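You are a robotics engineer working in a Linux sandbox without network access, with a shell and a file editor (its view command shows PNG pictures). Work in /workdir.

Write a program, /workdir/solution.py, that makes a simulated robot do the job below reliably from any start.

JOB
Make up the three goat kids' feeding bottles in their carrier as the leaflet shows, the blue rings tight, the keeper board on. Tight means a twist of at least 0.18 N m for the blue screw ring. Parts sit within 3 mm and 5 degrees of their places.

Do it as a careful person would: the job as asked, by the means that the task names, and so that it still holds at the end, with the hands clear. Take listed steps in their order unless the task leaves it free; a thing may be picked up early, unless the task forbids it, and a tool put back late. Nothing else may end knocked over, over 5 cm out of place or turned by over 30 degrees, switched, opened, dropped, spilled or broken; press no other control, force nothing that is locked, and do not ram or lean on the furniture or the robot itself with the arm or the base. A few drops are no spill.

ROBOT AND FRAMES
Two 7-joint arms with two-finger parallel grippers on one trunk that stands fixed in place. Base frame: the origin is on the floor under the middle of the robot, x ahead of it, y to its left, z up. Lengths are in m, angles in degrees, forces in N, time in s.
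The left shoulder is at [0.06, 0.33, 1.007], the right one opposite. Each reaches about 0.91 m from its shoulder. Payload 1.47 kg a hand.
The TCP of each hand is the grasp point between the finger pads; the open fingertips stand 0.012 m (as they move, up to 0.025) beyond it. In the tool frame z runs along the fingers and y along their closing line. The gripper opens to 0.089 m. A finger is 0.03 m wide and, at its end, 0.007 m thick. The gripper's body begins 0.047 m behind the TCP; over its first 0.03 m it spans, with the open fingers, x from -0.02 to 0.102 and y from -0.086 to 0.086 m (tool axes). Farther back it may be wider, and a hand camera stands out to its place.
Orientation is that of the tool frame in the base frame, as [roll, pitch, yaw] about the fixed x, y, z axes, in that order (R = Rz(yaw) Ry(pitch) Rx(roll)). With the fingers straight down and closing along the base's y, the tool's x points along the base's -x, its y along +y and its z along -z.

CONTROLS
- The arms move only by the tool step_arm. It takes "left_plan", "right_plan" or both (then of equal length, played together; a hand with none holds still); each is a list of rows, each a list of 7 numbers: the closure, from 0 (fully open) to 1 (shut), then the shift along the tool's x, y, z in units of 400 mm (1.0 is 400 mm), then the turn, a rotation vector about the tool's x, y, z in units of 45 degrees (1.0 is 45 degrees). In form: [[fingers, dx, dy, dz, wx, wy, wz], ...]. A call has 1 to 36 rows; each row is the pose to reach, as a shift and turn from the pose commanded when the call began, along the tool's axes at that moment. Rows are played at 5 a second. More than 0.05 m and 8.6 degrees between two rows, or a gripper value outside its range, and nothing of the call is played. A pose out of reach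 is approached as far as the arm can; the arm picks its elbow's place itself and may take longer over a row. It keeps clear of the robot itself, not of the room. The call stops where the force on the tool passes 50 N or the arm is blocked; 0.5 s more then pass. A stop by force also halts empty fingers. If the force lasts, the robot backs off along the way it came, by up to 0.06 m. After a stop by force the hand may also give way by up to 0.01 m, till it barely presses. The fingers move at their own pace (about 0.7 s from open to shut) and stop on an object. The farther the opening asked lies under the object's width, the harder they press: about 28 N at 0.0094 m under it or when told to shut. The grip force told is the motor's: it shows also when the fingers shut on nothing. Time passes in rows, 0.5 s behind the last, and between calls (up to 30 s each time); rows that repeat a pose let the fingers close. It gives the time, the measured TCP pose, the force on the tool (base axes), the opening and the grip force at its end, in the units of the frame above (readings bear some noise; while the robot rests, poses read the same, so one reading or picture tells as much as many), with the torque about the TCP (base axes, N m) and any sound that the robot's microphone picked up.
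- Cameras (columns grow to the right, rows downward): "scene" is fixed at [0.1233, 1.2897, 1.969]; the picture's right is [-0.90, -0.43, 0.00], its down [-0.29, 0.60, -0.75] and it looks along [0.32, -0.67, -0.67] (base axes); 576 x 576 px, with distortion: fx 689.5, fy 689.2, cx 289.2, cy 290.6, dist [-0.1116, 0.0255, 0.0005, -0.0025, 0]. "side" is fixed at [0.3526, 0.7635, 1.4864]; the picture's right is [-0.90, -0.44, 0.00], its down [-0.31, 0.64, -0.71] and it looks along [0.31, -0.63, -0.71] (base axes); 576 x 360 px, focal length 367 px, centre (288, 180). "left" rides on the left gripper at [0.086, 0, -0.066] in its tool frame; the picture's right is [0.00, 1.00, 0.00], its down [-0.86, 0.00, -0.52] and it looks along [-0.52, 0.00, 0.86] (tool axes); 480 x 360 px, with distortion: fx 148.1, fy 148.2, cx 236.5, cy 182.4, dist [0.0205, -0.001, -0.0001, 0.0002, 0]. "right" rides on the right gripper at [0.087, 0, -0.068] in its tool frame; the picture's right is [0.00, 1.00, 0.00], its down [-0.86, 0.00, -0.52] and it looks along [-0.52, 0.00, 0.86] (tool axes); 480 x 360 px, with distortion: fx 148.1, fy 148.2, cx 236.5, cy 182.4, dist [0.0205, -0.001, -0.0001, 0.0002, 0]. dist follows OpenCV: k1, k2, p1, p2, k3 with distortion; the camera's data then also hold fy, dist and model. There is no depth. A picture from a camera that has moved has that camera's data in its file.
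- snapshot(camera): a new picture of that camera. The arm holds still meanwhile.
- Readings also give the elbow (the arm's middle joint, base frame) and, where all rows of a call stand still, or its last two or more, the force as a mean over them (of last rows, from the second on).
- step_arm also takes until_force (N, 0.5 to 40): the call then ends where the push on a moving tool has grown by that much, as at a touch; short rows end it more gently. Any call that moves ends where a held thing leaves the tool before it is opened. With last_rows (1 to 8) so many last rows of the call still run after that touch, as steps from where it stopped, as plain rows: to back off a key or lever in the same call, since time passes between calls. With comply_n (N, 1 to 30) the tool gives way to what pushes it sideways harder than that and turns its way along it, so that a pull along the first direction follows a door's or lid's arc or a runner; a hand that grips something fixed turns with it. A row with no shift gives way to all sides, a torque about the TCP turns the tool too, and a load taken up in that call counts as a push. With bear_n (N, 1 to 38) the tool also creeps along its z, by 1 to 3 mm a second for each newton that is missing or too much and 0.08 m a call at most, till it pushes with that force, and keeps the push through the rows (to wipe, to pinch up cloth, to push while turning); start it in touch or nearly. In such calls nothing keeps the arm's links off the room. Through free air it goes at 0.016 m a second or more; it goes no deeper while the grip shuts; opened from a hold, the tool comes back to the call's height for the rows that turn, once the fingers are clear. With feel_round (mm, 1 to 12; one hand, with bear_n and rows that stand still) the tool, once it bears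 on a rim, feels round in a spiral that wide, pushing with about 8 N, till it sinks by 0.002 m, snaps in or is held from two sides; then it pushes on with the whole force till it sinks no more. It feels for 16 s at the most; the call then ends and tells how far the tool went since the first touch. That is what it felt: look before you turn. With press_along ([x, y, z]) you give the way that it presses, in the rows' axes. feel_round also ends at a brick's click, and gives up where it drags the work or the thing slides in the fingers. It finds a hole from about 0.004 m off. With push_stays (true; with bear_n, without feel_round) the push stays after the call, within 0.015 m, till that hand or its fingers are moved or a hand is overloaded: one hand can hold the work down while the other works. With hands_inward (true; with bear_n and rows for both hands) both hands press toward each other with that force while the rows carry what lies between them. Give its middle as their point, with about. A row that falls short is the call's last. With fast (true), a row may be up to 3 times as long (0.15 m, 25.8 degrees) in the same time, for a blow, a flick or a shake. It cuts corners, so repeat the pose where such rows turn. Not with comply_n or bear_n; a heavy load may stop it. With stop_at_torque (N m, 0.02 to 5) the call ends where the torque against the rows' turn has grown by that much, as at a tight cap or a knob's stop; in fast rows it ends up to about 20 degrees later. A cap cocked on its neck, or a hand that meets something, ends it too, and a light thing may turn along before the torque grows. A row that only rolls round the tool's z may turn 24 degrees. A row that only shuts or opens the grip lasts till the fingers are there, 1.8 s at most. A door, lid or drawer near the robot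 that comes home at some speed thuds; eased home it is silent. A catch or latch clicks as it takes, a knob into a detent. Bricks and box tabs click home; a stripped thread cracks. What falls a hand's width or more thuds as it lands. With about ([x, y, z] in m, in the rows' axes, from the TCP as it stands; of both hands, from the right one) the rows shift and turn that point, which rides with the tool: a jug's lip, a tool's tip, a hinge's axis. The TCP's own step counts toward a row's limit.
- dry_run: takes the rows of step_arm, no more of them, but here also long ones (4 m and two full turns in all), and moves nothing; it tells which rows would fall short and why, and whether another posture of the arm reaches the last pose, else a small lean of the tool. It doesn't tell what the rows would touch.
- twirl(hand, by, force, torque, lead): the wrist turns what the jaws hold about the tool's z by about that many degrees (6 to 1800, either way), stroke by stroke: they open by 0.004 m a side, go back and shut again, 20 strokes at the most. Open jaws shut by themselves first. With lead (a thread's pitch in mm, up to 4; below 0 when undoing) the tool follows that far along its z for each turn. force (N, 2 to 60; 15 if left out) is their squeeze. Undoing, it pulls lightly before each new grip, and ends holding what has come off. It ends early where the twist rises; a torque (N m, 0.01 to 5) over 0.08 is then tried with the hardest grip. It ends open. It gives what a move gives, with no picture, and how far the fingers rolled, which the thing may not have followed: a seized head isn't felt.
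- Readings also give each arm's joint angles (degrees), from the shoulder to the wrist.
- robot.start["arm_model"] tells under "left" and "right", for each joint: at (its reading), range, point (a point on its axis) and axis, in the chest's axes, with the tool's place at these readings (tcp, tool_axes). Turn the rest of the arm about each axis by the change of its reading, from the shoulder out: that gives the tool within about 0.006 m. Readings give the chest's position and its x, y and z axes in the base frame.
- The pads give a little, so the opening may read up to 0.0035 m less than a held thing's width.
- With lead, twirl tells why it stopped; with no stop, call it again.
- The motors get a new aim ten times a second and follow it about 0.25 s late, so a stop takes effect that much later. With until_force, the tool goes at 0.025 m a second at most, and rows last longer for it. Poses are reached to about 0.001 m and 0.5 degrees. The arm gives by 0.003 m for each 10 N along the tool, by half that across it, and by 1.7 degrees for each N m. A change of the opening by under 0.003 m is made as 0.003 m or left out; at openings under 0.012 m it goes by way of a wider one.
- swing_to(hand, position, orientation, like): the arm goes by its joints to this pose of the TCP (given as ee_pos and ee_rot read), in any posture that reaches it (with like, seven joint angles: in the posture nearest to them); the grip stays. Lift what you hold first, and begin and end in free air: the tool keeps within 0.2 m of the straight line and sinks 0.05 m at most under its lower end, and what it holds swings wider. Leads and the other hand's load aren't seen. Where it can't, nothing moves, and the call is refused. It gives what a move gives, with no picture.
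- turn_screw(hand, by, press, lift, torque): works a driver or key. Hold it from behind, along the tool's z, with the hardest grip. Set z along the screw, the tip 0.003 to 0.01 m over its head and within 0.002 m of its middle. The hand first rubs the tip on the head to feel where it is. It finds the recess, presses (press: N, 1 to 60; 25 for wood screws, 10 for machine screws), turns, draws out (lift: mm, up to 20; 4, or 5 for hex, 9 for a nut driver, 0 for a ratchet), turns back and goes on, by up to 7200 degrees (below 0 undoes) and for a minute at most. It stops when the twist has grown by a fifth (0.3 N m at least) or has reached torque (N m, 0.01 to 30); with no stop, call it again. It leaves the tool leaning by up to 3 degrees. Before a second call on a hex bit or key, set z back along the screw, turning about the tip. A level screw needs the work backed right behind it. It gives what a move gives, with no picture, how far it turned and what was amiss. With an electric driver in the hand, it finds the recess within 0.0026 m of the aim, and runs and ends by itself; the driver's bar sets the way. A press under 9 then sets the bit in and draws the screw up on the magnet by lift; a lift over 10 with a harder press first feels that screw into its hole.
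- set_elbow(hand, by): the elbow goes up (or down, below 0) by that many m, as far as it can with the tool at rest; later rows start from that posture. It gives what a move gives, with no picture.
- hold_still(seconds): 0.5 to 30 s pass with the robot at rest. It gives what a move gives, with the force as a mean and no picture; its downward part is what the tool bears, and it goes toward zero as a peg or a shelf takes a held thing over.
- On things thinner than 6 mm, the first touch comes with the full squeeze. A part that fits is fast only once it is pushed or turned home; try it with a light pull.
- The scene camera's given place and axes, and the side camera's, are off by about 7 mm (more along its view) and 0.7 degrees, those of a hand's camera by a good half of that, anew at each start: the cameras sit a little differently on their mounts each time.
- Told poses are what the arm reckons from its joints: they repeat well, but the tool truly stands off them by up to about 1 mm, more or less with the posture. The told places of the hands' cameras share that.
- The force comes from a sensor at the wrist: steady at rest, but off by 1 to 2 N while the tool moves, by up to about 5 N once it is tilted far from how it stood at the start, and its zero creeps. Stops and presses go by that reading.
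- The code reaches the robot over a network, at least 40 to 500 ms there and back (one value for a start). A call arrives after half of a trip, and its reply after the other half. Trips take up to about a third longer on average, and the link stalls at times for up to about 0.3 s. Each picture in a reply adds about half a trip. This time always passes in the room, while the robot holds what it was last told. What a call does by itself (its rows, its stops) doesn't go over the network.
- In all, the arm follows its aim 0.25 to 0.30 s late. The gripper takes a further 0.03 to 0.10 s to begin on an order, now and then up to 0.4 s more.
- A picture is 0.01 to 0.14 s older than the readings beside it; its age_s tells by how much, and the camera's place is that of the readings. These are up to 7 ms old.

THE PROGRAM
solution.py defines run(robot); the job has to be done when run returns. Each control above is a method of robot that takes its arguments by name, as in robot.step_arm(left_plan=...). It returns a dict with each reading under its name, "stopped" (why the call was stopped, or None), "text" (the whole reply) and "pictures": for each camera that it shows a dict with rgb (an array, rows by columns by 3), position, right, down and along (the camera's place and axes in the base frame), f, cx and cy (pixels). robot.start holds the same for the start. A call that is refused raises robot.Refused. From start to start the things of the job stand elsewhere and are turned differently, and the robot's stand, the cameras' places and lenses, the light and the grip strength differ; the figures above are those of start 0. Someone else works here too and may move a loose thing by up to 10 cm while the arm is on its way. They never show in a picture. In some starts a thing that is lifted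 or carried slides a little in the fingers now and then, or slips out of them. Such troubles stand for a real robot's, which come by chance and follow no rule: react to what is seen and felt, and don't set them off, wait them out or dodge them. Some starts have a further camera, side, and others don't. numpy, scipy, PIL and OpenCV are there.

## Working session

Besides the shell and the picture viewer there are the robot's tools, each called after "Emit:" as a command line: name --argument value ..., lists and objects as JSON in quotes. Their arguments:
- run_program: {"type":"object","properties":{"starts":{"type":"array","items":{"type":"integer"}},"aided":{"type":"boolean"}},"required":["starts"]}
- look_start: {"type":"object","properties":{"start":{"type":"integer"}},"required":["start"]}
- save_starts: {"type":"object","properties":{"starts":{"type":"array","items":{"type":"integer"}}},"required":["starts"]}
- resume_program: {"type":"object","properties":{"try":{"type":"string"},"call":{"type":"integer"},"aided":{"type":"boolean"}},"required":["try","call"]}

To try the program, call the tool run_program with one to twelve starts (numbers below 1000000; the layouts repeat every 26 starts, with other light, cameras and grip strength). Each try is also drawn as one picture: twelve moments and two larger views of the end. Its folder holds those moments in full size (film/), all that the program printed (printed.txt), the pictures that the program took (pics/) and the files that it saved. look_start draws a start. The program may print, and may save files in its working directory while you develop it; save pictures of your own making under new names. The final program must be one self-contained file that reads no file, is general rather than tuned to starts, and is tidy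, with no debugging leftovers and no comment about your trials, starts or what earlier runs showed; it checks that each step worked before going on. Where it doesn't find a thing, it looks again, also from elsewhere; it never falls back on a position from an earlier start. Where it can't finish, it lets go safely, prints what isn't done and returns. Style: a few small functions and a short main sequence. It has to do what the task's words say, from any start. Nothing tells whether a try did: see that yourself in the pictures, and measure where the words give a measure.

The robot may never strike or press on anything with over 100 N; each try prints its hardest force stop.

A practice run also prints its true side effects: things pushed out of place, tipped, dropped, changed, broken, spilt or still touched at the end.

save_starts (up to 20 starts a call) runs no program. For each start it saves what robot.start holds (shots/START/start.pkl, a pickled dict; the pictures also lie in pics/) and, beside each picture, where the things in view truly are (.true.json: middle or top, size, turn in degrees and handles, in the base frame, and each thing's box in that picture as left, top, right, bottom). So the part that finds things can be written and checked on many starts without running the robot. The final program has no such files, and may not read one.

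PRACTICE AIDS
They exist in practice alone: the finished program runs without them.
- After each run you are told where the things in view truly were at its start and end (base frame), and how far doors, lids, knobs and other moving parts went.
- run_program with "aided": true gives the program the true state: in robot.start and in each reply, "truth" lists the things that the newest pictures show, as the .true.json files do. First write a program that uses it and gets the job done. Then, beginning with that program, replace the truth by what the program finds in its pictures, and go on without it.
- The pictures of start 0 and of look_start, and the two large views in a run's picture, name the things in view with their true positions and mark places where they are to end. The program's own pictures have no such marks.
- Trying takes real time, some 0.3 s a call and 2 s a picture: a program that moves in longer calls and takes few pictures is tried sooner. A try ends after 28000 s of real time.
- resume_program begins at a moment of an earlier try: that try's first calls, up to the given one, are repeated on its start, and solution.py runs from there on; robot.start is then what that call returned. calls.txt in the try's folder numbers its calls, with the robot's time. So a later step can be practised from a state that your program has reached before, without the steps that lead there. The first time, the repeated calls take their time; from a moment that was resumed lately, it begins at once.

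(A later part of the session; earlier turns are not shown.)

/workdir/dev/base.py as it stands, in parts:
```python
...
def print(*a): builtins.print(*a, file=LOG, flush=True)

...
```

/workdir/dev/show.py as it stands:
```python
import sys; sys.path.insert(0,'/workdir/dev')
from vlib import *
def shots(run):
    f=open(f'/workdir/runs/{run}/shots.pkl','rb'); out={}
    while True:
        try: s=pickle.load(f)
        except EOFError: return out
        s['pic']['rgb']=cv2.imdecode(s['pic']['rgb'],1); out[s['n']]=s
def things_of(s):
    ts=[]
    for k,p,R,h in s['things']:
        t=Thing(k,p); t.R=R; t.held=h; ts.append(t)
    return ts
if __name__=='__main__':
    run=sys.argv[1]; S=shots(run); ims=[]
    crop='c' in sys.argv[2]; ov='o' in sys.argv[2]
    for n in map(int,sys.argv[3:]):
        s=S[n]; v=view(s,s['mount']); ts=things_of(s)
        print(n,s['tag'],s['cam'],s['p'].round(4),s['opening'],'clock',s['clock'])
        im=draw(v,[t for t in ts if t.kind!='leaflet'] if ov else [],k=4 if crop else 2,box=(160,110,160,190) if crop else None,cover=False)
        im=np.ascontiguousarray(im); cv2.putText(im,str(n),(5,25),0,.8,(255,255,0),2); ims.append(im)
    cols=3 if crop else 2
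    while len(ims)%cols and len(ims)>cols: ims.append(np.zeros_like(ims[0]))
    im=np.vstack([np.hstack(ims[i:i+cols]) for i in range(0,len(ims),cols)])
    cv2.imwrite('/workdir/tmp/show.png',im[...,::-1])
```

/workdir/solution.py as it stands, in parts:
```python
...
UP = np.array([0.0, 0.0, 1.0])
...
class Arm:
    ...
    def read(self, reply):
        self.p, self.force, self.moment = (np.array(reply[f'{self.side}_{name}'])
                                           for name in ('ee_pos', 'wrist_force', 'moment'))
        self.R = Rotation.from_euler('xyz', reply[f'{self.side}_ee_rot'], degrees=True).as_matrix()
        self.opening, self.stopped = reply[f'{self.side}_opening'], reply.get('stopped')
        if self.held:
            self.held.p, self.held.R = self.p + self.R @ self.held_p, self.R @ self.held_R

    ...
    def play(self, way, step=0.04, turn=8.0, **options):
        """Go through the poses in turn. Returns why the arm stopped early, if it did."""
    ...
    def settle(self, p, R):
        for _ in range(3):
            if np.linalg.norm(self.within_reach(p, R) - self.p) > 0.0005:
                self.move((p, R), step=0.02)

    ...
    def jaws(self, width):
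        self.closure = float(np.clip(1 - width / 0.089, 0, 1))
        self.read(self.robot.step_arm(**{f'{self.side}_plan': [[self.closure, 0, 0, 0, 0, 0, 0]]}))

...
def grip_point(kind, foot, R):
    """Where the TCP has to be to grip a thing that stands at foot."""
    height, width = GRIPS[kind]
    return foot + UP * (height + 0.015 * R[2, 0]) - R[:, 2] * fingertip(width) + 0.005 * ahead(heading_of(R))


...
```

Emit:
run_program --starts '[0,1,16,6,24,12,3,7]' --aided true

```text
start 0: the program ran to its end; ended at 827 s after 558 calls; force stops 0; side effects: none; picture: runs/016_start0/film.png
truly, at the start (base frame, m): wooden bottle carrier middle [0.729, 0.137, 0.807], turned -87.0 degrees; square feeding bottle middle [0.555, 0.38, 0.799], turned -103.0 degrees; yellow flow valve middle [0.568, -0.014, 0.751], turned -116.0 degrees; red rubber teat middle [0.714, -0.063, 0.764], turned -65.0 degrees; square feeding bottle middle [0.565, 0.515, 0.799], turned -71.0 degrees; yellow flow valve middle [0.605, -0.1, 0.751], turned -87.0 degrees; red rubber teat middle [0.728, -0.139, 0.764], turned -98.0 degrees; square feeding bottle middle [0.718, 0.391, 0.799], turned -105.0 degrees; yellow flow valve middle [0.619, -0.166, 0.751], turned -71.0 degrees; red rubber teat middle [0.695, -0.215, 0.764], turned -81.0 degrees; dark keeper board middle [0.592, 0.185, 0.746], turned -101.0 degrees; blue screw ring middle [0.844, -0.05, 0.751], turned 24.0 degrees; blue screw ring middle [0.776, -0.054, 0.751], turned -4.0 degrees; blue screw ring middle [0.795, -0.155, 0.751], turned -22.0 degrees
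truly, at the end (base frame, m): wooden bottle carrier middle [0.729, 0.137, 0.807], turned -87.0 degrees; square feeding bottle middle [0.725, 0.221, 0.814], turned -90.0 degrees; yellow flow valve middle [0.733, 0.053, 0.876], turned -111.0 degrees; red rubber teat middle [0.733, 0.053, 0.899], turned -92.0 degrees; square feeding bottle middle [0.733, 0.053, 0.814], turned -90.0 degrees; yellow flow valve middle [0.729, 0.136, 0.876], turned -66.0 degrees; red rubber teat middle [0.729, 0.136, 0.899], turned -81.0 degrees; square feeding bottle middle [0.729, 0.137, 0.814], turned -90.0 degrees; yellow flow valve middle [0.725, 0.221, 0.876], turned -44.0 degrees; red rubber teat middle [0.725, 0.22, 0.899], turned -55.0 degrees; dark keeper board middle [0.73, 0.136, 0.862], turned -87.0 degrees; blue screw ring middle [0.725, 0.221, 0.87], turned 29.0 degrees; blue screw ring middle [0.733, 0.053, 0.87], turned -34.0 degrees; blue screw ring middle [0.729, 0.137, 0.87], turned 11.0 degrees

start 1: the program ran to its end; ended at 787 s after 549 calls; force stops 0; side effects: none; picture: runs/016_start1/film.png
truly, at the start (base frame, m): wooden bottle carrier middle [0.75, 0.152, 0.807], turned -97.0 degrees; square feeding bottle middle [0.625, 0.331, 0.799], turned -77.0 degrees; yellow flow valve middle [0.652, -0.133, 0.751], turned -82.0 degrees; red rubber teat middle [0.668, -0.068, 0.764], turned -86.0 degrees; square feeding bottle middle [0.661, 0.528, 0.799], turned -60.0 degrees; yellow flow valve middle [0.582, -0.092, 0.751], turned -123.0 degrees; red rubber teat middle [0.739, -0.176, 0.764], turned -96.0 degrees; square feeding bottle middle [0.746, 0.366, 0.799], turned -94.0 degrees; yellow flow valve middle [0.586, -0.217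, 0.751], turned -80.0 degrees; red rubber teat middle [0.655, -0.191, 0.764], turned -92.0 degrees; dark keeper board middle [0.571, 0.125, 0.746], turned -83.0 degrees; blue screw ring middle [0.764, -0.061, 0.751], turned 30.0 degrees; blue screw ring middle [0.866, -0.152, 0.751], turned 3.0 degrees; blue screw ring middle [0.741, -0.251, 0.751], turned -7.0 degrees
truly, at the end (base frame, m): wooden bottle carrier middle [0.749, 0.152, 0.807], turned -98.0 degrees; square feeding bottle middle [0.738, 0.069, 0.814], turned -99.0 degrees; yellow flow valve middle [0.749, 0.152, 0.876], turned -63.0 degrees; red rubber teat middle [0.738, 0.069, 0.899], turned -78.0 degrees; square feeding bottle middle [0.749, 0.152, 0.814], turned -100.0 degrees; yellow flow valve middle [0.738, 0.069, 0.876], turned -108.0 degrees; red rubber teat middle [0.76, 0.235, 0.899], turned -64.0 degrees; square feeding bottle middle [0.76, 0.235, 0.814], turned -100.0 degrees; red rubber teat middle [0.748, 0.152, 0.899], turned -67.0 degrees; dark keeper board middle [0.75, 0.152, 0.862], turned -98.0 degrees; blue screw ring middle [0.738, 0.069, 0.87], turned 6.0 degrees; blue screw ring middle [0.76, 0.235, 0.87], turned 5.0 degrees; blue screw ring middle [0.749, 0.152, 0.87], turned 37.0 degrees

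start 16: the program ran to its end; ended at 809 s after 521 calls; force stops 0; side effects: none; picture: runs/016_start16/film.png
truly, at the start (base frame, m): wooden bottle carrier middle [0.689, 0.142, 0.807], turned -88.0 degrees; square feeding bottle middle [0.597, 0.407, 0.799], turned -78.0 degrees; yellow flow valve middle [0.56, -0.063, 0.751], turned -114.0 degrees; red rubber teat middle [0.666, -0.069, 0.764], turned -71.0 degrees; square feeding bottle middle [0.6, 0.493, 0.799], turned -89.0 degrees; yellow flow valve middle [0.548, -0.133, 0.751], turned -96.0 degrees; red rubber teat middle [0.695, -0.141, 0.764], turned -105.0 degrees; square feeding bottle middle [0.68, 0.397, 0.799], turned -111.0 degrees; yellow flow valve middle [0.63, -0.254, 0.751], turned -106.0 degrees; red rubber teat middle [0.704, -0.214, 0.764], turned -90.0 degrees; dark keeper board middle [0.583, 0.124, 0.746], turned -86.0 degrees; blue screw ring middle [0.79, 0.01, 0.751], turned -7.0 degrees; blue screw ring middle [0.753, -0.061, 0.751], turned -17.0 degrees; blue screw ring middle [0.783, -0.227, 0.751], turned -5.0 degrees
truly, at the end (base frame, m): wooden bottle carrier middle [0.689, 0.142, 0.807], turned -88.0 degrees; square feeding bottle middle [0.691, 0.058, 0.814], turned -91.0 degrees; yellow flow valve middle [0.69, 0.141, 0.876], turned -97.0 degrees; red rubber teat middle [0.692, 0.058, 0.899], turned -64.0 degrees; square feeding bottle middle [0.69, 0.141, 0.814], turned -89.0 degrees; yellow flow valve middle [0.692, 0.058, 0.876], turned -71.0 degrees; red rubber teat middle [0.689, 0.141, 0.899], turned -88.0 degrees; square feeding bottle middle [0.687, 0.226, 0.814], turned -90.0 degrees; yellow flow valve middle [0.687,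 0.226, 0.876], turned -76.0 degrees; red rubber teat middle [0.688, 0.226, 0.899], turned -61.0 degrees; dark keeper board middle [0.69, 0.141, 0.862], turned -88.0 degrees; blue screw ring middle [0.691, 0.058, 0.87], turned 4.0 degrees; blue screw ring middle [0.69, 0.141, 0.87], turned -31.0 degrees; blue screw ring middle [0.687, 0.226, 0.87], turned 10.0 degrees

start 6: the program ran to its end; ended at 814 s after 503 calls; force stops 0; side effects: none; picture: runs/016_start6/film.png
truly, at the start (base frame, m): wooden bottle carrier middle [0.691, 0.117, 0.807], turned -90.0 degrees; square feeding bottle middle [0.616, 0.381, 0.799], turned -53.0 degrees; yellow flow valve middle [0.596, -0.048, 0.751], turned -97.0 degrees; red rubber teat middle [0.664, -0.069, 0.764], turned -90.0 degrees; square feeding bottle middle [0.591, 0.489, 0.799], turned -87.0 degrees; yellow flow valve middle [0.554, -0.114, 0.751], turned -86.0 degrees; red rubber teat middle [0.663, -0.134, 0.764], turned -98.0 degrees; square feeding bottle middle [0.728, 0.442, 0.799], turned -108.0 degrees; yellow flow valve middle [0.571, -0.177, 0.751], turned -112.0 degrees; red rubber teat middle [0.676, -0.204, 0.764], turned -99.0 degrees; dark keeper board middle [0.58, 0.137, 0.746], turned -100.0 degrees; blue screw ring middle [0.785, 0.059, 0.751], turned -25.0 degrees; blue screw ring middle [0.755, -0.123, 0.751], turned 38.0 degrees; blue screw ring middle [0.864, -0.139, 0.751], turned -29.0 degrees
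truly, at the end (base frame, m): wooden bottle carrier middle [0.691, 0.118, 0.807], turned -90.0 degrees; square feeding bottle middle [0.691, 0.034, 0.814], turned -92.0 degrees; yellow flow valve middle [0.691, 0.201, 0.876], turned -77.0 degrees; red rubber teat middle [0.691, 0.117, 0.899], turned -128.0 degrees; square feeding bottle middle [0.691, 0.118, 0.814], turned -93.0 degrees; yellow flow valve middle [0.69, 0.033, 0.876], turned -76.0 degrees; red rubber teat middle [0.691, 0.034, 0.899], turned -93.0 degrees; square feeding bottle middle [0.691, 0.202, 0.814], turned -93.0 degrees; yellow flow valve middle [0.69, 0.118, 0.876], turned -87.0 degrees; red rubber teat middle [0.691, 0.201, 0.899], turned -76.0 degrees; dark keeper board middle [0.691, 0.117, 0.862], turned -90.0 degrees; blue screw ring middle [0.691, 0.034, 0.87], turned -54.0 degrees; blue screw ring middle [0.691, 0.118, 0.87], turned 55.0 degrees; blue screw ring middle [0.691, 0.202, 0.87], turned -26.0 degrees

start 24: the program ran to its end; ended at 815 s after 496 calls; force stops 0; side effects: none; picture: runs/016_start24/film.png
truly, at the start (base frame, m): wooden bottle carrier middle [0.699, 0.167, 0.807], turned -85.0 degrees; square feeding bottle middle [0.549, 0.39, 0.799], turned -91.0 degrees; yellow flow valve middle [0.577, -0.054, 0.751], turned -87.0 degrees; red rubber teat middle [0.704, -0.045, 0.764], turned -108.0 degrees; square feeding bottle middle [0.729, 0.52, 0.799], turned -89.0 degrees; yellow flow valve middle [0.553, -0.112, 0.751], turned -99.0 degrees; red rubber teat middle [0.682, -0.116, 0.764], turned -63.0 degrees; square feeding bottle middle [0.806, 0.309, 0.799], turned -97.0 degrees; yellow flow valve middle [0.559, -0.213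, 0.751], turned -74.0 degrees; red rubber teat middle [0.654, -0.248, 0.764], turned -98.0 degrees; dark keeper board middle [0.573, 0.193, 0.746], turned -89.0 degrees; blue screw ring middle [0.797, 0.018, 0.751], turned -18.0 degrees; blue screw ring middle [0.867, -0.116, 0.751], turned -25.0 degrees; blue screw ring middle [0.758, -0.229, 0.751], turned -26.0 degrees
truly, at the end (base frame, m): wooden bottle carrier middle [0.716, 0.233, 0.807], turned -86.0 degrees; square feeding bottle middle [0.722, 0.149, 0.814], turned -88.0 degrees; yellow flow valve middle [0.71, 0.316, 0.876], turned -56.0 degrees; red rubber teat middle [0.723, 0.149, 0.899], turned -101.0 degrees; square feeding bottle middle [0.71, 0.316, 0.814], turned -88.0 degrees; yellow flow valve middle [0.723, 0.149, 0.876], turned -75.0 degrees; red rubber teat middle [0.716, 0.233, 0.899], turned -38.0 degrees; square feeding bottle middle [0.716, 0.233, 0.814], turned -88.0 degrees; yellow flow valve middle [0.716, 0.232, 0.876], turned -34.0 degrees; red rubber teat middle [0.71, 0.316, 0.899], turned -59.0 degrees; dark keeper board middle [0.716, 0.232, 0.862], turned -86.0 degrees; blue screw ring middle [0.722, 0.149, 0.87], turned -22.0 degrees; blue screw ring middle [0.71, 0.316, 0.87], turned -33.0 degrees; blue screw ring middle [0.716, 0.233, 0.87], turned 20.0 degrees

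start 12: the program ran to its end; ended at 898 s after 557 calls; force stops 0; side effects: none; picture: runs/016_start12/film.png
truly, at the start (base frame, m): wooden bottle carrier middle [0.735, 0.137, 0.807], turned -81.0 degrees; square feeding bottle middle [0.618, 0.389, 0.799], turned -55.0 degrees; yellow flow valve middle [0.57, -0.011, 0.751], turned -86.0 degrees; red rubber teat middle [0.662, -0.068, 0.764], turned -111.0 degrees; square feeding bottle middle [0.574, 0.495, 0.799], turned -85.0 degrees; yellow flow valve middle [0.562, -0.111, 0.751], turned -89.0 degrees; red rubber teat middle [0.689, -0.133, 0.764], turned -93.0 degrees; square feeding bottle middle [0.715, 0.394, 0.799], turned -100.0 degrees; yellow flow valve middle [0.627, -0.131, 0.751], turned -57.0 degrees; red rubber teat middle [0.676, -0.244, 0.764], turned -87.0 degrees; dark keeper board middle [0.569, 0.175, 0.746], turned -94.0 degrees; blue screw ring middle [0.772, -0.075, 0.751], turned 12.0 degrees; blue screw ring middle [0.891, -0.132, 0.751], turned -32.0 degrees; blue screw ring middle [0.746, -0.218, 0.751], turned 2.0 degrees
truly, at the end (base frame, m): wooden bottle carrier middle [0.735, 0.138, 0.807], turned -81.0 degrees; square feeding bottle middle [0.748, 0.055, 0.814], turned -83.0 degrees; yellow flow valve middle [0.734, 0.138, 0.876], turned -70.0 degrees; red rubber teat middle [0.748, 0.055, 0.899], turned -103.0 degrees; square feeding bottle middle [0.735, 0.138, 0.814], turned -82.0 degrees; yellow flow valve middle [0.748, 0.055, 0.876], turned -68.0 degrees; red rubber teat middle [0.734, 0.138, 0.899], turned -74.0 degrees; square feeding bottle middle [0.721, 0.221, 0.814], turned -83.0 degrees; yellow flow valve middle [0.721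, 0.22, 0.876], turned -41.0 degrees; red rubber teat middle [0.721, 0.22, 0.899], turned -44.0 degrees; dark keeper board middle [0.735, 0.137, 0.862], turned -81.0 degrees; blue screw ring middle [0.748, 0.055, 0.87], turned 7.0 degrees; blue screw ring middle [0.721, 0.221, 0.87], turned -16.0 degrees; blue screw ring middle [0.735, 0.138, 0.87], turned 26.0 degrees

start 3: the program ran to its end; ended at 869 s after 566 calls; force stops 0; side effects: none; picture: runs/016_start3/film.png
truly, at the start (base frame, m): wooden bottle carrier middle [0.729, 0.147, 0.807], turned -85.0 degrees; square feeding bottle middle [0.617, 0.328, 0.799], turned -79.0 degrees; yellow flow valve middle [0.556, -0.063, 0.751], turned -68.0 degrees; red rubber teat middle [0.649, -0.064, 0.764], turned -100.0 degrees; square feeding bottle middle [0.697, 0.531, 0.799], turned -89.0 degrees; yellow flow valve middle [0.567, -0.132, 0.751], turned -82.0 degrees; red rubber teat middle [0.745, -0.164, 0.764], turned -108.0 degrees; square feeding bottle middle [0.708, 0.397, 0.799], turned -98.0 degrees; yellow flow valve middle [0.621, -0.193, 0.751], turned -117.0 degrees; red rubber teat middle [0.683, -0.224, 0.764], turned -77.0 degrees; dark keeper board middle [0.586, 0.122, 0.746], turned -89.0 degrees; blue screw ring middle [0.745, -0.079, 0.751], turned 28.0 degrees; blue screw ring middle [0.832, -0.025, 0.751], turned 34.0 degrees; blue screw ring middle [0.88, -0.106, 0.751], turned 23.0 degrees
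truly, at the end (base frame, m): wooden bottle carrier middle [0.73, 0.147, 0.807], turned -86.0 degrees; square feeding bottle middle [0.736, 0.064, 0.814], turned -88.0 degrees; yellow flow valve middle [0.737, 0.063, 0.876], turned -55.0 degrees; red rubber teat middle [0.737, 0.064, 0.899], turned -92.0 degrees; square feeding bottle middle [0.725, 0.231, 0.814], turned -88.0 degrees; yellow flow valve middle [0.731, 0.147, 0.876], turned -64.0 degrees; red rubber teat middle [0.725, 0.231, 0.899], turned -71.0 degrees; square feeding bottle middle [0.73, 0.147, 0.814], turned -89.0 degrees; yellow flow valve middle [0.725, 0.231, 0.876], turned -85.0 degrees; red rubber teat middle [0.73, 0.147, 0.899], turned -69.0 degrees; dark keeper board middle [0.731, 0.147, 0.862], turned -86.0 degrees; blue screw ring middle [0.736, 0.064, 0.87], turned 34.0 degrees; blue screw ring middle [0.73, 0.147, 0.87], turned -13.0 degrees; blue screw ring middle [0.725, 0.231, 0.87], turned 30.0 degrees

start 7: the program ran to its end; ended at 721 s after 487 calls; force stops 0; side effects: none; picture: runs/016_start7/film.png
truly, at the start (base frame, m): wooden bottle carrier middle [0.742, 0.172, 0.807], turned -107.0 degrees; square feeding bottle middle [0.611, 0.343, 0.799], turned -83.0 degrees; yellow flow valve middle [0.572, -0.042, 0.751], turned -91.0 degrees; red rubber teat middle [0.669, -0.044, 0.764], turned -93.0 degrees; square feeding bottle middle [0.561, 0.449, 0.799], turned -107.0 degrees; yellow flow valve middle [0.555, -0.108, 0.751], turned -97.0 degrees; red rubber teat middle [0.67, -0.138, 0.764], turned -68.0 degrees; square feeding bottle middle [0.67, 0.468, 0.799], turned -94.0 degrees; yellow flow valve middle [0.591, -0.245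, 0.751], turned -90.0 degrees; red rubber teat middle [0.658, -0.2, 0.764], turned -116.0 degrees; dark keeper board middle [0.579, 0.138, 0.746], turned -90.0 degrees; blue screw ring middle [0.767, -0.058, 0.751], turned -24.0 degrees; blue screw ring middle [0.854, -0.086, 0.751], turned 14.0 degrees; blue screw ring middle [0.751, -0.173, 0.751], turned 28.0 degrees
truly, at the end (base frame, m): wooden bottle carrier middle [0.742, 0.172, 0.807], turned -107.0 degrees; square feeding bottle middle [0.742, 0.172, 0.814], turned -109.0 degrees; yellow flow valve middle [0.742, 0.171, 0.876], turned -76.0 degrees; red rubber teat middle [0.717, 0.092, 0.899], turned -95.0 degrees; square feeding bottle middle [0.717, 0.092, 0.814], turned -109.0 degrees; yellow flow valve middle [0.717, 0.092, 0.876], turned -84.0 degrees; red rubber teat middle [0.742, 0.172, 0.899], turned -48.0 degrees; square feeding bottle middle [0.767, 0.252, 0.814], turned -109.0 degrees; yellow flow valve middle [0.767, 0.253, 0.876], turned -51.0 degrees; red rubber teat middle [0.767, 0.253, 0.899], turned -84.0 degrees; dark keeper board middle [0.742, 0.172, 0.862], turned -107.0 degrees; blue screw ring middle [0.717, 0.092, 0.87], turned -48.0 degrees; blue screw ring middle [0.767, 0.252, 0.87], turned 79.0 degrees; blue screw ring middle [0.742, 0.172, 0.87], turned 66.0 degrees
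```

```bash
cd /workdir && dev/brief 016
```

```text
== runs/016_start0 13 done
 100.9   lower short -0.2 lat [1.0 -0.2] f [-0.6  0.4  5.9] stop False call 57
 125.9   lower short -0.1 lat [1.0 0.6] f [-0.3  0.3  5.8] stop False call 73
 220.9   lower short 10.4 lat [1.1 -0.1] f [ 0.2 -0.4 -0.3] stop True call 149
 226.8   lower short -3.8 lat [0.1 -0.9] f [ 0.1 -0.8  1.5] stop False call 154
 250.3   lower short 10.5 lat [-0.3 0.2] f [-0.2 -0.5 -0.7] stop True call 172
 284.4   lower short 10.9 lat [0.2 -0.3] f [-0.3 -0.3 -0.5] stop True call 196
 294.4   lower short -2.7 lat [0.0 -0.8] f [-0.1 -0.4 -0.5] stop True call 203
 324.3 set_down right [ 0.695 -0.101  0.822]
 435.6   screwed 693
 464.3 set_down right [ 0.699 -0.1    0.82 ]
 487.2   lower short 36.0 lat [1.2 -0.9] f [-0.2 -0.3 -0.5] stop True call 328
 489.1    SLIP? #62 ring e[1.1 -0.1 -0.7] tilt11 s1.00/123 open 0.0431
 497.8   lower short 15.0 lat [1.5 -0.1] f [0.1 0.3 0.4] stop True call 336
 499.6    SLIP? #63 ring e[1.2 -0.1 -0.1] tilt10 s1.00/123 open 0.0431
 508.5   lower short 15.1 lat [1.1 -0.8] f [-0.2  0.   0.9] stop True call 344
 508.5 TROUBLE in put_on a ring does not go home
 508.5 TROUBLE in fit_part a ring does not go home
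 512.6    SLIP? #64 ring e[0.5 -0.2 0.0] tilt9 s1.00/123 open 0.0431
 515.6   lower short 2.5 lat [0.7 -0.4] f [ 0.  -0.5 -0.4] stop True call 348
 517.9 set_down left [ 0.618 -0.039  0.824]
 621.5   screwed 687
 651.2 set_down right [ 0.692 -0.103  0.822]
 676.2 TROUBLE in aim could not see the place for a ring
 676.2 TROUBLE in put_on could not see the place for a ring
 676.2 TROUBLE in fit_part could not see the place for a ring
 689.2 set_down left [0.717 0.379 0.821]
 794.3   screwed 689
 826.6 END cpu 33
== runs/016_start1 13 done
  70.0   lower short 2.4 lat [0.3 -2.4] f [ 0.6 -0.2  0. ] stop True call 38
 100.8   lower short 2.1 lat [1.0 -0.6] f [ 0.  -0.3  0.2] stop True call 59
 224.3   lower short 10.7 lat [-0.2 -0.1] f [ 0.4 -0.4 -0.9] stop True call 157
 232.5   lower short -2.3 lat [0.2 -0.4] f [ 0.1  0.1 -0.1] stop True call 164
 255.6   lower short 19.0 lat [-0.1 0.5] f [ 0.1 -0.1 -0.9] stop True call 181
 257.4    SLIP? #42 teat e[0.3 0.1 9.0] tilt2 s0.80/41 open 0.0137
 266.0   lower short 8.9 lat [0.7 0.1] f [ 0.3 -0.2 -0.5] stop True call 189
 268.2   sits False True [1.0 -0.4 5.7] tilt 1.0 s0.94 ([0.75, 0.153, 0.899], 0)
 268.2 TROUBLE in fit_part a teat did not stay in its place
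 276.6 take #45 left False teat [0.751 0.153 0.875] h-14 l15 open 0.024 s0.89/53
 296.3   lower short 13.9 lat [-0.3 0.1] f [ 0.1 -0.4 -0.5] stop True call 218
 298.1    SLIP? #49 teat e[0.2 -0.2 4.1] tilt1 s0.79/52 open 0.0139
 306.8   lower short 3.6 lat [0.3 -0.8] f [-0.1  0.2 -0.3] stop True call 226
 337.1 set_down right [ 0.678 -0.14   0.835]
 360.2   lower short 10.1 lat [0.9 -0.8] f [ 0.3 -0.3 -0.9] stop True call 262
 367.9   lower short 6.5 lat [0.6 -0.1] f [ 0.4  0.  -0.3] stop True call 267
 474.4   screwed 687
 500.4 set_down right [ 0.659 -0.16   0.82 ]
 607.7   screwed 690
 636.1 set_down right [ 0.712 -0.083  0.822]
 753.4   screwed 688
 787.4 END cpu 26
== runs/016_start12 13 done
  73.7   lower short 2.6 lat [1.4 -0.8] f [ 0.1 -0.5  0.6] stop True call 36
 136.3   lower short 2.6 lat [1.2 -0.6] f [ 0.6 -0.1 -0.2] stop True call 74
 239.2   lower short 11.9 lat [1.0 -0.2] f [ 0.4 -0.3 -0.6] stop True call 148
 248.1   lower short 12.2 lat [0.3 -0.8] f [ 0.4 -0.7  0.1] stop True call 155
 258.2   lower short 10.6 lat [0.2 -0.2] f [ 0.1 -0.6 -0.8] stop True call 163
 258.2 TROUBLE in put_on a teat does not go home
 258.2 TROUBLE in fit_part a teat does not go home
 270.1 set_down left [ 0.639 -0.039  0.836]
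 289.5   lower short 10.3 lat [0.2 -0.4] f [ 0.1 -0.6 -0.6] stop True call 186
 323.1   lower short 15.6 lat [0.2 -0.5] f [ 0.3 -0.2 -0.2] stop True call 209
 325.1    SLIP? #48 teat e[0.3 -0.7 3.6] tilt1 s0.76/51 open 0.0088
 331.1   lower short 15.3 lat [0.8 0.1] f [ 0.4 -0.7 -0.5] stop True call 214
 333.1    SLIP? #49 teat e[0.2 -0.1 4.6] tilt1 s0.76/51 open 0.0132
 343.2   lower short 3.9 lat [-0.2 -0.5] f [ 0.2 -0.8  0.6] stop True call 222
 370.2 set_down right [ 0.619 -0.201  0.837]
 379.3 take #54 left False teat [ 0.541 -0.216  0.74 ] h-43 l20 open 0.024 s0.00/50
 407.2   lower short 11.1 lat [0.5 0.5] f [ 0.5 -0.8 -0.7] stop True call 260
 418.7   lower short -4.6 lat [-0.0 -0.1] f [ 0.5 -0.5  0.8] stop False call 268
 542.3   screwed 695
 577.2 set_down right [ 0.66  -0.16   0.819]
 690.6   screwed 703
 726.3 set_down right [ 0.691 -0.103  0.822]
 759.4   lower short 12.1 lat [0.1 0.4] f [ 0.4 -0.6 -1. ] stop True call 473
 861.9   screwed 689
 897.6 END cpu 27
== runs/016_start16 13 done
  71.2 set_down left [0.776 0.499 0.821]
  95.8   lower short 3.7 lat [0.3 -0.5] f [-0.6 -0.6  0. ] stop True call 51
 127.2   lower short 31.2 lat [1.2 -0.1] f [ 0.   0.  -1.5] stop True call 72
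 235.7   lower short -2.3 lat [0.4 -0.2] f [-0.7  0.2 -0.3] stop True call 147
 257.4   lower short 10.4 lat [0.6 -0.2] f [-0.8 -0.2 -0.9] stop True call 164
 264.1   lower short -2.5 lat [0.4 -0.2] f [-0.3 -0.3 -0.1] stop True call 169
 289.2   lower short 10.6 lat [0.8 -0.9] f [-0.7  0.1 -0.7] stop True call 188
 325.6 set_down right [ 0.658 -0.16   0.836]
 356.5   lower short 10.4 lat [-0.4 -0.0] f [-0.7  0.  -0.7] stop True call 232
 364.7   lower short -2.2 lat [0.8 -0.3] f [-0.9  0.4 -0.1] stop True call 237
 481.7   screwed 694
 487.6 take #60 left False ring [ 0.754 -0.06   0.74 ] h11 l30 open 0.0575 s1.00/96
 518.9 set_down right [ 0.699 -0.101  0.82 ]
 628.9   screwed 697
 661.0 set_down right [ 0.679 -0.14   0.82 ]
 776.6   screwed 694
 809.2 END cpu 27
== runs/016_start24 13 done
 139.1   lower short 2.3 lat [1.6 -0.9] f [ 0.5 -0.3 -0.2] stop True call 77
 242.2   lower short 11.0 lat [0.3 -0.1] f [ 0.4 -0.6  0.5] stop True call 147
 249.9   lower short 10.5 lat [-0.2 0.2] f [ 0.5 -0.5 -0.3] stop True call 153
 287.8   lower short 10.3 lat [0.6 -0.1] f [ 0.7 -0.7 -0.2] stop True call 179
 300.1   lower short -2.6 lat [0.1 0.1] f [ 0.5 -0.1  0.5] stop True call 187
 326.9   lower short 10.9 lat [-0.1 -0.2] f [ 0.7 -0.5 -0.1] stop True call 203
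 458.0   screwed 691
 485.9 set_down right [ 0.659 -0.16   0.821]
 607.2   screwed 688
 639.0 set_down right [ 0.732 -0.044  0.823]
 776.6   screwed 716
 815.0 END cpu 23
== runs/016_start3 13 done
 131.7   lower short 2.8 lat [0.3 -0.9] f [0.7 0.  0.3] stop True call 72
 233.2   lower short 12.7 lat [0.2 -0.4] f [ 0.   0.  -0.6] stop True call 147
 234.9    SLIP? #37 teat e[-0.9 0.0 3.4] tilt1 s0.75/53 open 0.0136
 242.1   lower short 2.6 lat [1.1 -0.4] f [0.1 0.5 0.5] stop True call 154
 270.4   lower short 10.1 lat [0.5 -0.4] f [ 0.   0.3 -0.1] stop True call 174
 289.4 take #44 right False teat [ 0.764 -0.213  0.74 ] h14 l15 open 0.0248 s0.00/49
 312.4 set_down right [ 0.659 -0.161  0.836]
 340.8   lower short 10.4 lat [0.7 -0.3] f [ 0.3  0.2 -0.1] stop True call 217
 467.9   screwed 688
 500.3 set_down right [ 0.71  -0.084  0.821]
 682.3   screwed 753
 716.7 set_down right [ 0.711 -0.084  0.822]
 745.6   lower short 9.5 lat [0.3 -0.5] f [-0.1  0.5 -1.6] stop True call 488
 831.4   screwed 686
 869.1 END cpu 26
== runs/016_start6 13 done
  70.3 set_down left [0.777 0.319 0.822]
 163.9   lower short 2.2 lat [0.6 -0.0] f [ 0.  -0.2 -0.1] stop True call 87
 183.0    SLIP? #27 valve e[0.3 0.9 5.3] tilt0 s1.00/34 open 0.0137
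 275.3   lower short 10.6 lat [0.1 -0.2] f [ 0.  -0.3 -0.9] stop True call 166
 284.3   lower short -4.8 lat [-0.3 0.8] f [-0.3 -0.5  1.5] stop False call 173
 311.2   lower short 9.8 lat [0.1 -0.0] f [-0.1 -0.4 -0.8] stop True call 191
 349.8   lower short 9.3 lat [0.6 0.1] f [-0.1 -0.7 -0.7] stop True call 216
 494.0   screwed 699
 610.5   screwed 688
 647.0 set_down right [ 0.672 -0.123  0.822]
 670.4    SLIP? #64 ring e[0.8 -0.2 2.8] tilt3 s0.98/137 open 0.0433
 677.9   lower short 15.9 lat [0.5 0.1] f [ 0.  -0.7 -0.5] stop True call 421
 679.9    SLIP? #65 ring e[0.1 -0.5 2.5] tilt1 s0.98/137 open 0.0433
 686.8   lower short 2.2 lat [-0.1 -0.1] f [ 0.  -0.8  0.1] stop True call 426
 779.8   screwed 693
 807.1   lower short 5.5 lat [-0.1 -0.4] f [ 0.  -0.3 -0.4] stop True call 499
 814.1 END cpu 25
== runs/016_start7 13 done
  66.0   lower short -0.2 lat [0.8 -0.4] f [-1.   0.7  5.7] stop False call 34
 119.2   lower short 29.0 lat [-0.5 -0.4] f [-0.1 -0.4 -1.7] stop True call 72
 226.2   lower short 11.1 lat [0.5 -0.3] f [-0.1 -0.1 -0.5] stop True call 155
 232.3   lower short -2.2 lat [0.2 -0.1] f [-0.1 -0.5  0.5] stop True call 160
 252.5   lower short 14.9 lat [0.1 -0.4] f [-0.2 -0.6  0. ] stop True call 175
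 254.3    SLIP? #43 teat e[0.4 0.1 3.2] tilt0 s0.74/46 open 0.009
 259.6   lower short 13.7 lat [0.0 0.5] f [-0.4 -0.5 -0.2] stop True call 180
 261.4    SLIP? #44 teat e[0.3 0.6 3.4] tilt1 s0.74/46 open 0.0133
 270.2   lower short 5.7 lat [0.7 -0.9] f [-0.5 -0.4 -0.1] stop True call 188
 291.9   lower short 11.4 lat [0.7 0.5] f [ 0.1 -0.3 -0.1] stop True call 203
 302.1   lower short -3.2 lat [0.1 -0.2] f [ 0.4 -0.4  3. ] stop False call 211
 408.1   screwed 702
 417.9 take #55 right False ring [ 0.718 -0.225  0.74 ] h13 l15 open 0.0581 s0.00/96
 421.2 take #56 right False ring [ 0.698 -0.257  0.74 ] h9 l15 open 0.0581 s0.06/97
 439.0 set_down right [ 0.638 -0.181  0.82 ]
 546.0   screwed 692
 575.3 set_down right [ 0.713 -0.083  0.821]
 685.5   screwed 690
 720.8 END cpu 25
```

```bash
cd /workdir
cat > dev/x2.py <<'EOF'

def run(robot):
    a = Arm(robot, 'left'); a.closure = 1
    out = open('log.txt', 'w')
    def teat():
        return min([u for u in robot.snapshot(camera='left')['truth'] if 'teat' in u['name']], key=lambda u: np.hypot(*(np.array(u['centre'][:2]) - a.p[:2])))
    def say(tag):
        r = robot.hold_still(seconds=0.5); a.read(r); t = teat()
        print(tag, 'z %.4f' % a.p[2], 'open', a.opening, 'grip', r['left_grip_force'], t['centre'], t['tilt'], file=out, flush=True)
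    R = a.R.copy(); p1 = a.p.copy()
    say('start'); a.jaws(.009); say('loosened %s' % a.stopped)
    a.jaws(.02); say('opened')
    foot = np.array([*teat()['centre'][:2], .875]); p0 = grip_point('teat', foot, R); p0[:2] = p1[:2]
    for dz, widths, wide in ((0, (.0095, .0085, .0075, .0065), .024), (-.018, (.019, .018, .017), .034)):
        a.jaws(wide)
        for w in widths:
            p = p0 + UP * dz
            a.settle(p, R); a.jaws(w); s0 = a.stopped
            s = a.play([(p + UP * .02, R)] * 2); say('dz %.3f ask %.4f up %s %s' % (dz, w, bool(s0), bool(s)))
            res = []
            for side in (0, .001, -.001):
                q = p + R[:, 1] * side
                a.settle(q + UP * .018, R); s = a.play([(q - UP * .003, R)], until_force=4); res.append((round((a.p[2] - p[2]) * 1000, 1), bool(s)))
                if side >= 0: a.play([(q + UP * .018, R)] * 2)
            say('    short %s' % res)
            a.jaws(wide)
EOF
cat src/[a-f]*.py dev/x2.py > solution.py; python3 dev/show.py 016_start0 co 60 61 62 63 75 76 ; sed -n '/^ 464.3/,/^ 700/p' runs/016_start0/log.txt | grep -v twist | cut -c1-200 | head -40
```

```text
60 fit_part/fetch/try_to_take left [ 0.6978 -0.0999  0.7761] 0.0576 clock 476.1
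61 fit_part/put_on/aim left [0.6938 0.1521 0.9788] 0.0436 clock 482.4
62 fit_part/put_on/aim left [0.6928 0.1505 0.9789] 0.0431 clock 489.1
63 fit_part/put_on/aim left [0.6829 0.1505 0.9795] 0.0431 clock 499.6
75 fit_part/put_on/aim left [0.7068 0.2524 0.9793] 0.0436 clock 672.7
76 fit_part/put_on/aim left [0.7062 0.2525 0.9784] 0.0436 clock 674.5
 464.3 set_down right [ 0.699 -0.1    0.82 ]
 478.9 take #60 left True ring [ 0.7   -0.102  0.759] h-34 l20 open 0.0436 q[23,62,20,60,-24,42,11] s1.00/123
 482.4  aim #61 held ring e[0.2 0.4 -0.8] tilt0 s1.00/123 | target bottle e[9.5 0.0 0.0] tilt0 y-0.7 s0.59/61 | MISS [9.3 -0.4]
 487.2   lower short 36.0 lat [1.2 -0.9] f [-0.2 -0.3 -0.5] stop True q[2,35,19,82,-16,45,9] call 328
 489.1    SLIP? #62 ring e[1.1 -0.1 -0.7] tilt11 s1.00/123 open 0.0431
 489.1  aim #62 held ring e[1.1 -0.1 -0.7] tilt11 s1.00/123 | target bottle e[-0.2 0.0 0.0] tilt0 y0.3 s1.00/50 | MISS [-1.3 0.1]
 497.8   lower short 15.0 lat [1.5 -0.1] f [0.1 0.3 0.4] stop True q[2,34,18,86,-16,42,9] call 336
 499.6    SLIP? #63 ring e[1.2 -0.1 -0.1] tilt10 s1.00/123 open 0.0431
 499.6  aim #63 held ring e[1.2 -0.1 -0.1] tilt10 s1.00/123 | target bottle e[0.9 -0.2 0.0] tilt0 y-0.1 s1.00/50 | MISS [-0.3 -0.1]
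 508.5   lower short 15.1 lat [1.1 -0.8] f [-0.2  0.   0.9] stop True q[2,34,18,87,-14,41,8] call 344
 508.5 TROUBLE in put_on a ring does not go home
 508.5 TROUBLE in fit_part a ring does not go home
 512.6    SLIP? #64 ring e[0.5 -0.2 0.0] tilt9 s1.00/123 open 0.0431
 515.6   lower short 2.5 lat [0.7 -0.4] f [ 0.  -0.5 -0.4] stop True q[19,42,16,98,-24,22,16] call 348
 517.9 set_down left [ 0.618 -0.039  0.824]
 528.1 take #66 left True ring [ 0.618 -0.041  0.76 ] h-33 l15 open 0.0431 q[18,42,18,92,-20,33,13] s1.00/124
 531.4  aim #67 held ring e[0.4 0.6 0.2] tilt0 s1.00/124 | target bottle e[0.5 -0.2 0.0] tilt0 y-0.1 s1.00/51 | MISS [0.1 -0.8]
 538.7   lower short -0.2 lat [0.4 0.9] f [ 0.1 -0.2  0.6] stop True q[4,38,16,80,-13,48,7] call 366
 621.5   screwed 687.4023862080537
 623.8   sits True True [0.3 0.0 1.6] tilt 2.0 s0.97 ([0.729, 0.137, 0.87], 0)
 623.8 DONE #68 ring e[-0.4 -0.2 0.0] tilt0 s0.94/36 [0.729, 0.137, 0.87] call 421
 641.6 take #70 right True ring [ 0.843 -0.05   0.76 ] h30 l35 open 0.0431 q[24,68,-10,53,30,27,-30] s1.00/130
 648.9   lower short -0.0 lat [-0.3 0.1] f [-0.2 -0.1  0.8] stop True q[25,41,-1,107,35,-4,-31] call 436
 651.2 set_down right [ 0.692 -0.103  0.822]
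 667.1 take #73 left True ring [ 0.701 -0.1    0.76 ] h-34 l20 open 0.0436 q[30,60,7,61,-9,40,4] s1.00/123
 676.2 TROUBLE in aim could not see the place for a ring
 676.2 TROUBLE in put_on could not see the place for a ring
 676.2 TROUBLE in fit_part could not see the place for a ring
 686.9   lower short 0.0 lat [0.6 -0.5] f [-0.2 -0.4 -0.1] stop True q[-3,40,-2,102,1,18,-1] call 462
 689.2 set_down left [0.717 0.379 0.821]
 700.3 take #80 left True ring [0.721 0.38  0.76 ] h5 l15 open 0.0436 q[-3,39,-1,96,2,30,0] s1.00/123
```

View /workdir/tmp/show.png

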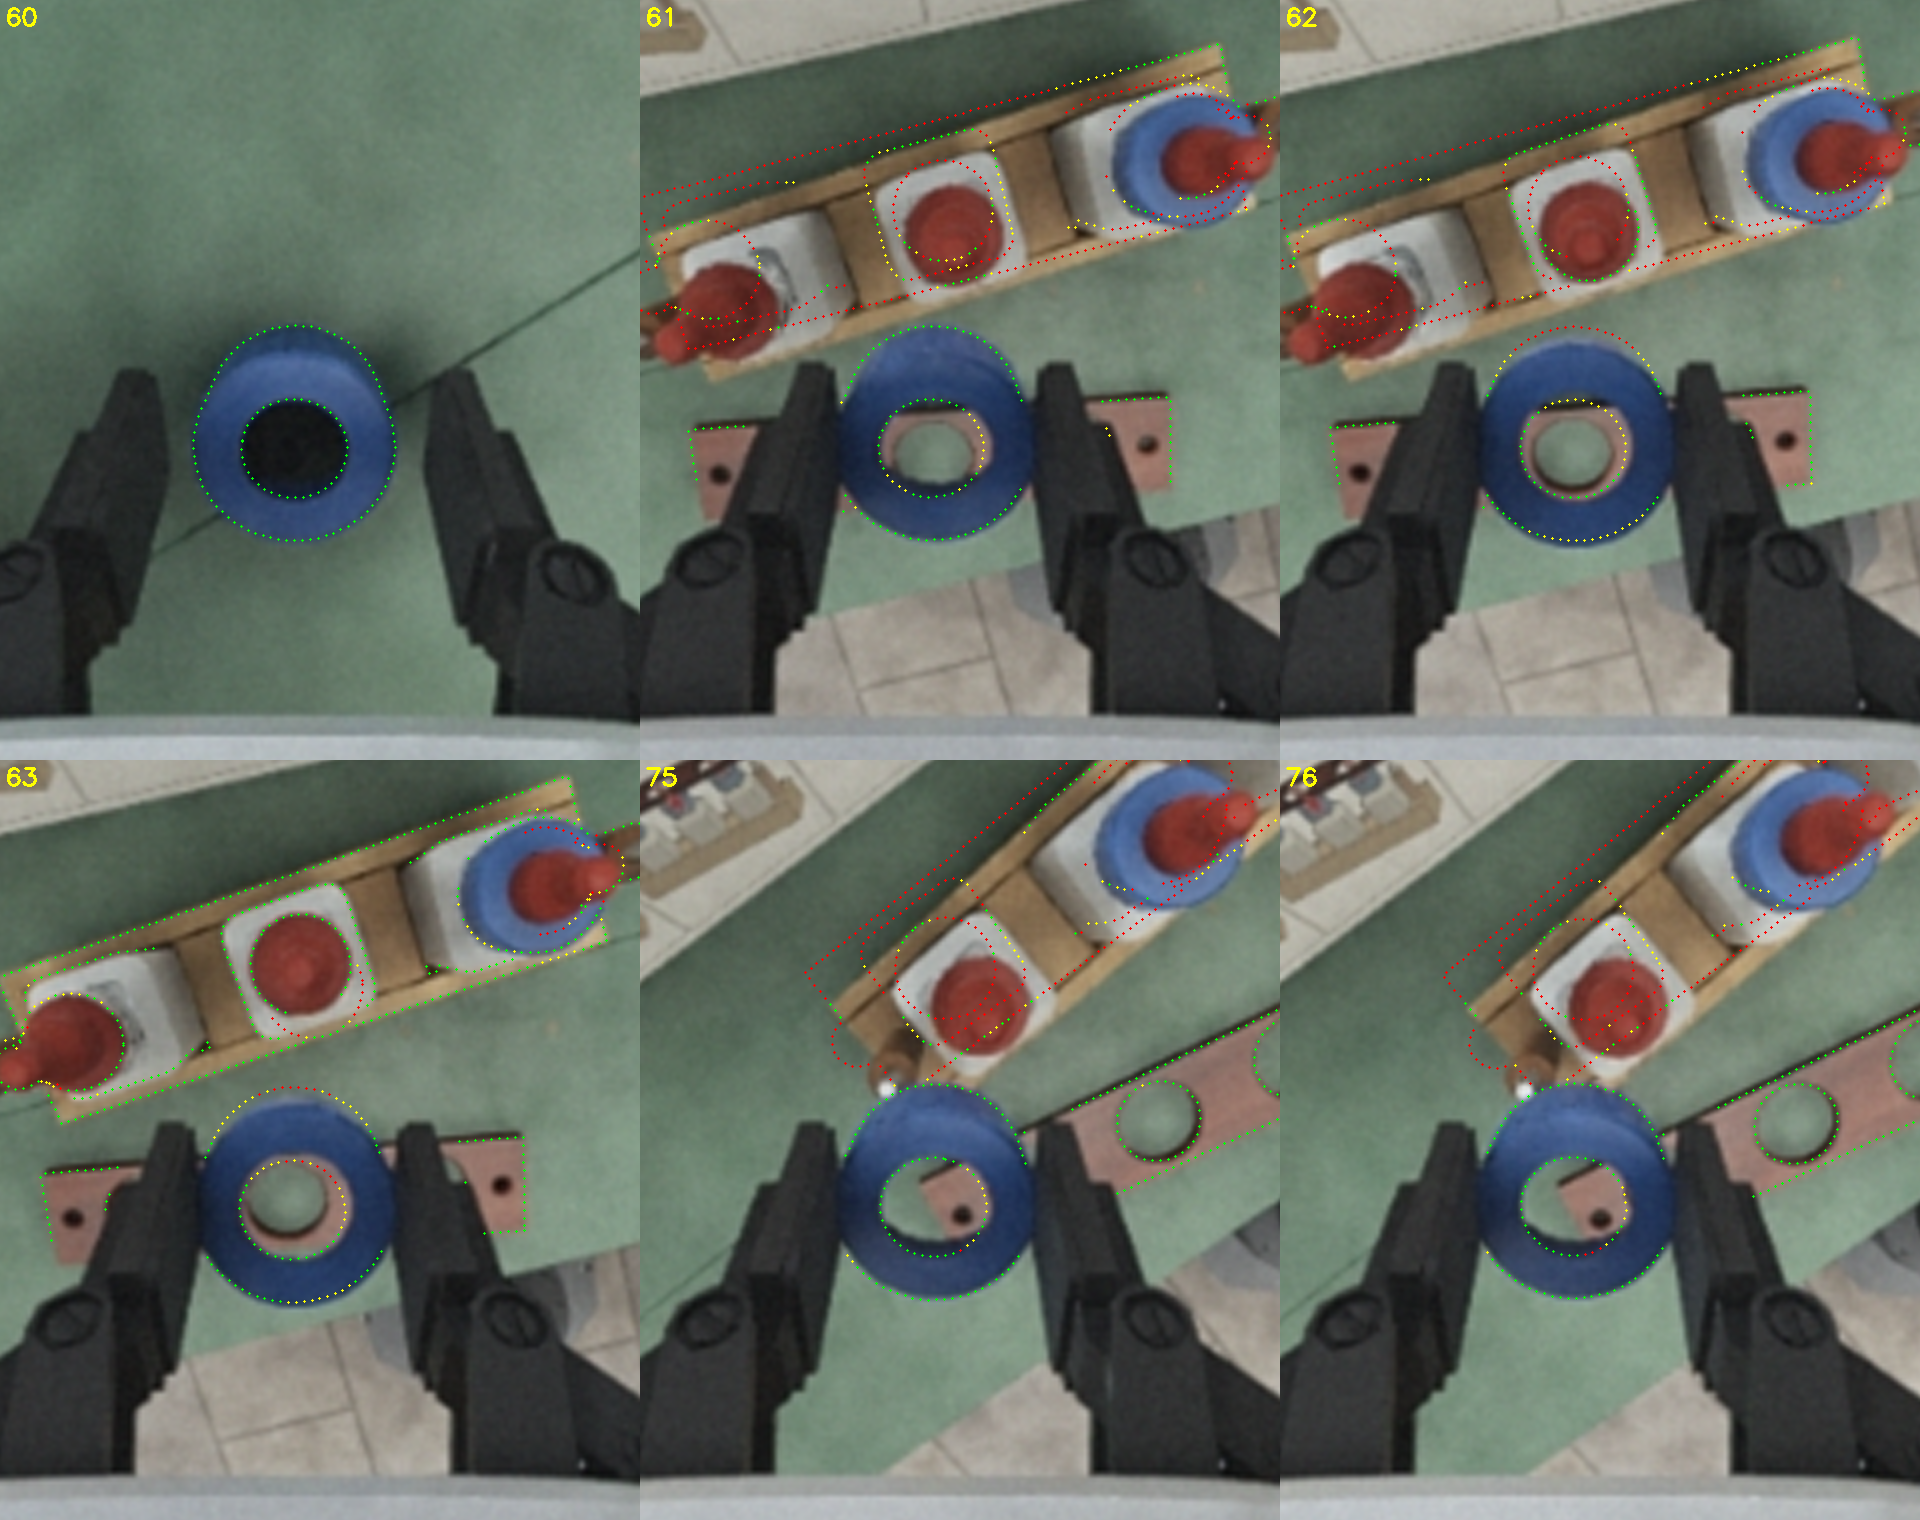

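Emit:
resume_program --try "016_start12" --call 148 --aided true

```text
start 12: the program ran to its end; ended at 429 s after 164 calls; force stops 0; side effects: none; picture: runs/017_start12/film.png
truly, at the start (base frame, m): wooden bottle carrier middle [0.735, 0.137, 0.807], turned -81.0 degrees; square feeding bottle middle [0.618, 0.389, 0.799], turned -55.0 degrees; yellow flow valve middle [0.57, -0.011, 0.751], turned -86.0 degrees; red rubber teat middle [0.662, -0.068, 0.764], turned -111.0 degrees; square feeding bottle middle [0.574, 0.495, 0.799], turned -85.0 degrees; yellow flow valve middle [0.562, -0.111, 0.751], turned -89.0 degrees; red rubber teat middle [0.689, -0.133, 0.764], turned -93.0 degrees; square feeding bottle middle [0.715, 0.394, 0.799], turned -100.0 degrees; yellow flow valve middle [0.627, -0.131, 0.751], turned -57.0 degrees; red rubber teat middle [0.676, -0.244, 0.764], turned -87.0 degrees; dark keeper board middle [0.569, 0.175, 0.746], turned -94.0 degrees; blue screw ring middle [0.772, -0.075, 0.751], turned 12.0 degrees; blue screw ring middle [0.891, -0.132, 0.751], turned -32.0 degrees; blue screw ring middle [0.746, -0.218, 0.751], turned 2.0 degrees
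truly, at the end (base frame, m): wooden bottle carrier middle [0.735, 0.137, 0.807], turned -81.0 degrees; square feeding bottle middle [0.749, 0.054, 0.814], turned -81.0 degrees; yellow flow valve middle [0.735, 0.137, 0.876], turned -68.0 degrees; red rubber teat middle [0.75, 0.054, 0.899], turned -102.0 degrees; square feeding bottle middle [0.735, 0.137, 0.814], turned -81.0 degrees; yellow flow valve middle [0.75, 0.054, 0.876], turned -69.0 degrees; red rubber teat middle [0.689, -0.133, 0.764], turned -93.0 degrees; square feeding bottle middle [0.721, 0.221, 0.814], turned -81.0 degrees; yellow flow valve middle [0.721, 0.221, 0.876], turned -28.0 degrees; red rubber teat middle [0.676, -0.244, 0.764], turned -87.0 degrees; dark keeper board middle [0.569, 0.175, 0.746], turned -94.0 degrees; blue screw ring middle [0.772, -0.075, 0.751], turned 12.0 degrees; blue screw ring middle [0.891, -0.132, 0.751], turned -32.0 degrees; blue screw ring middle [0.746, -0.218, 0.751], turned 2.0 degrees; bottle leaflet middle [0.976, 0.187, 0.873], turned -106.0 degrees
```

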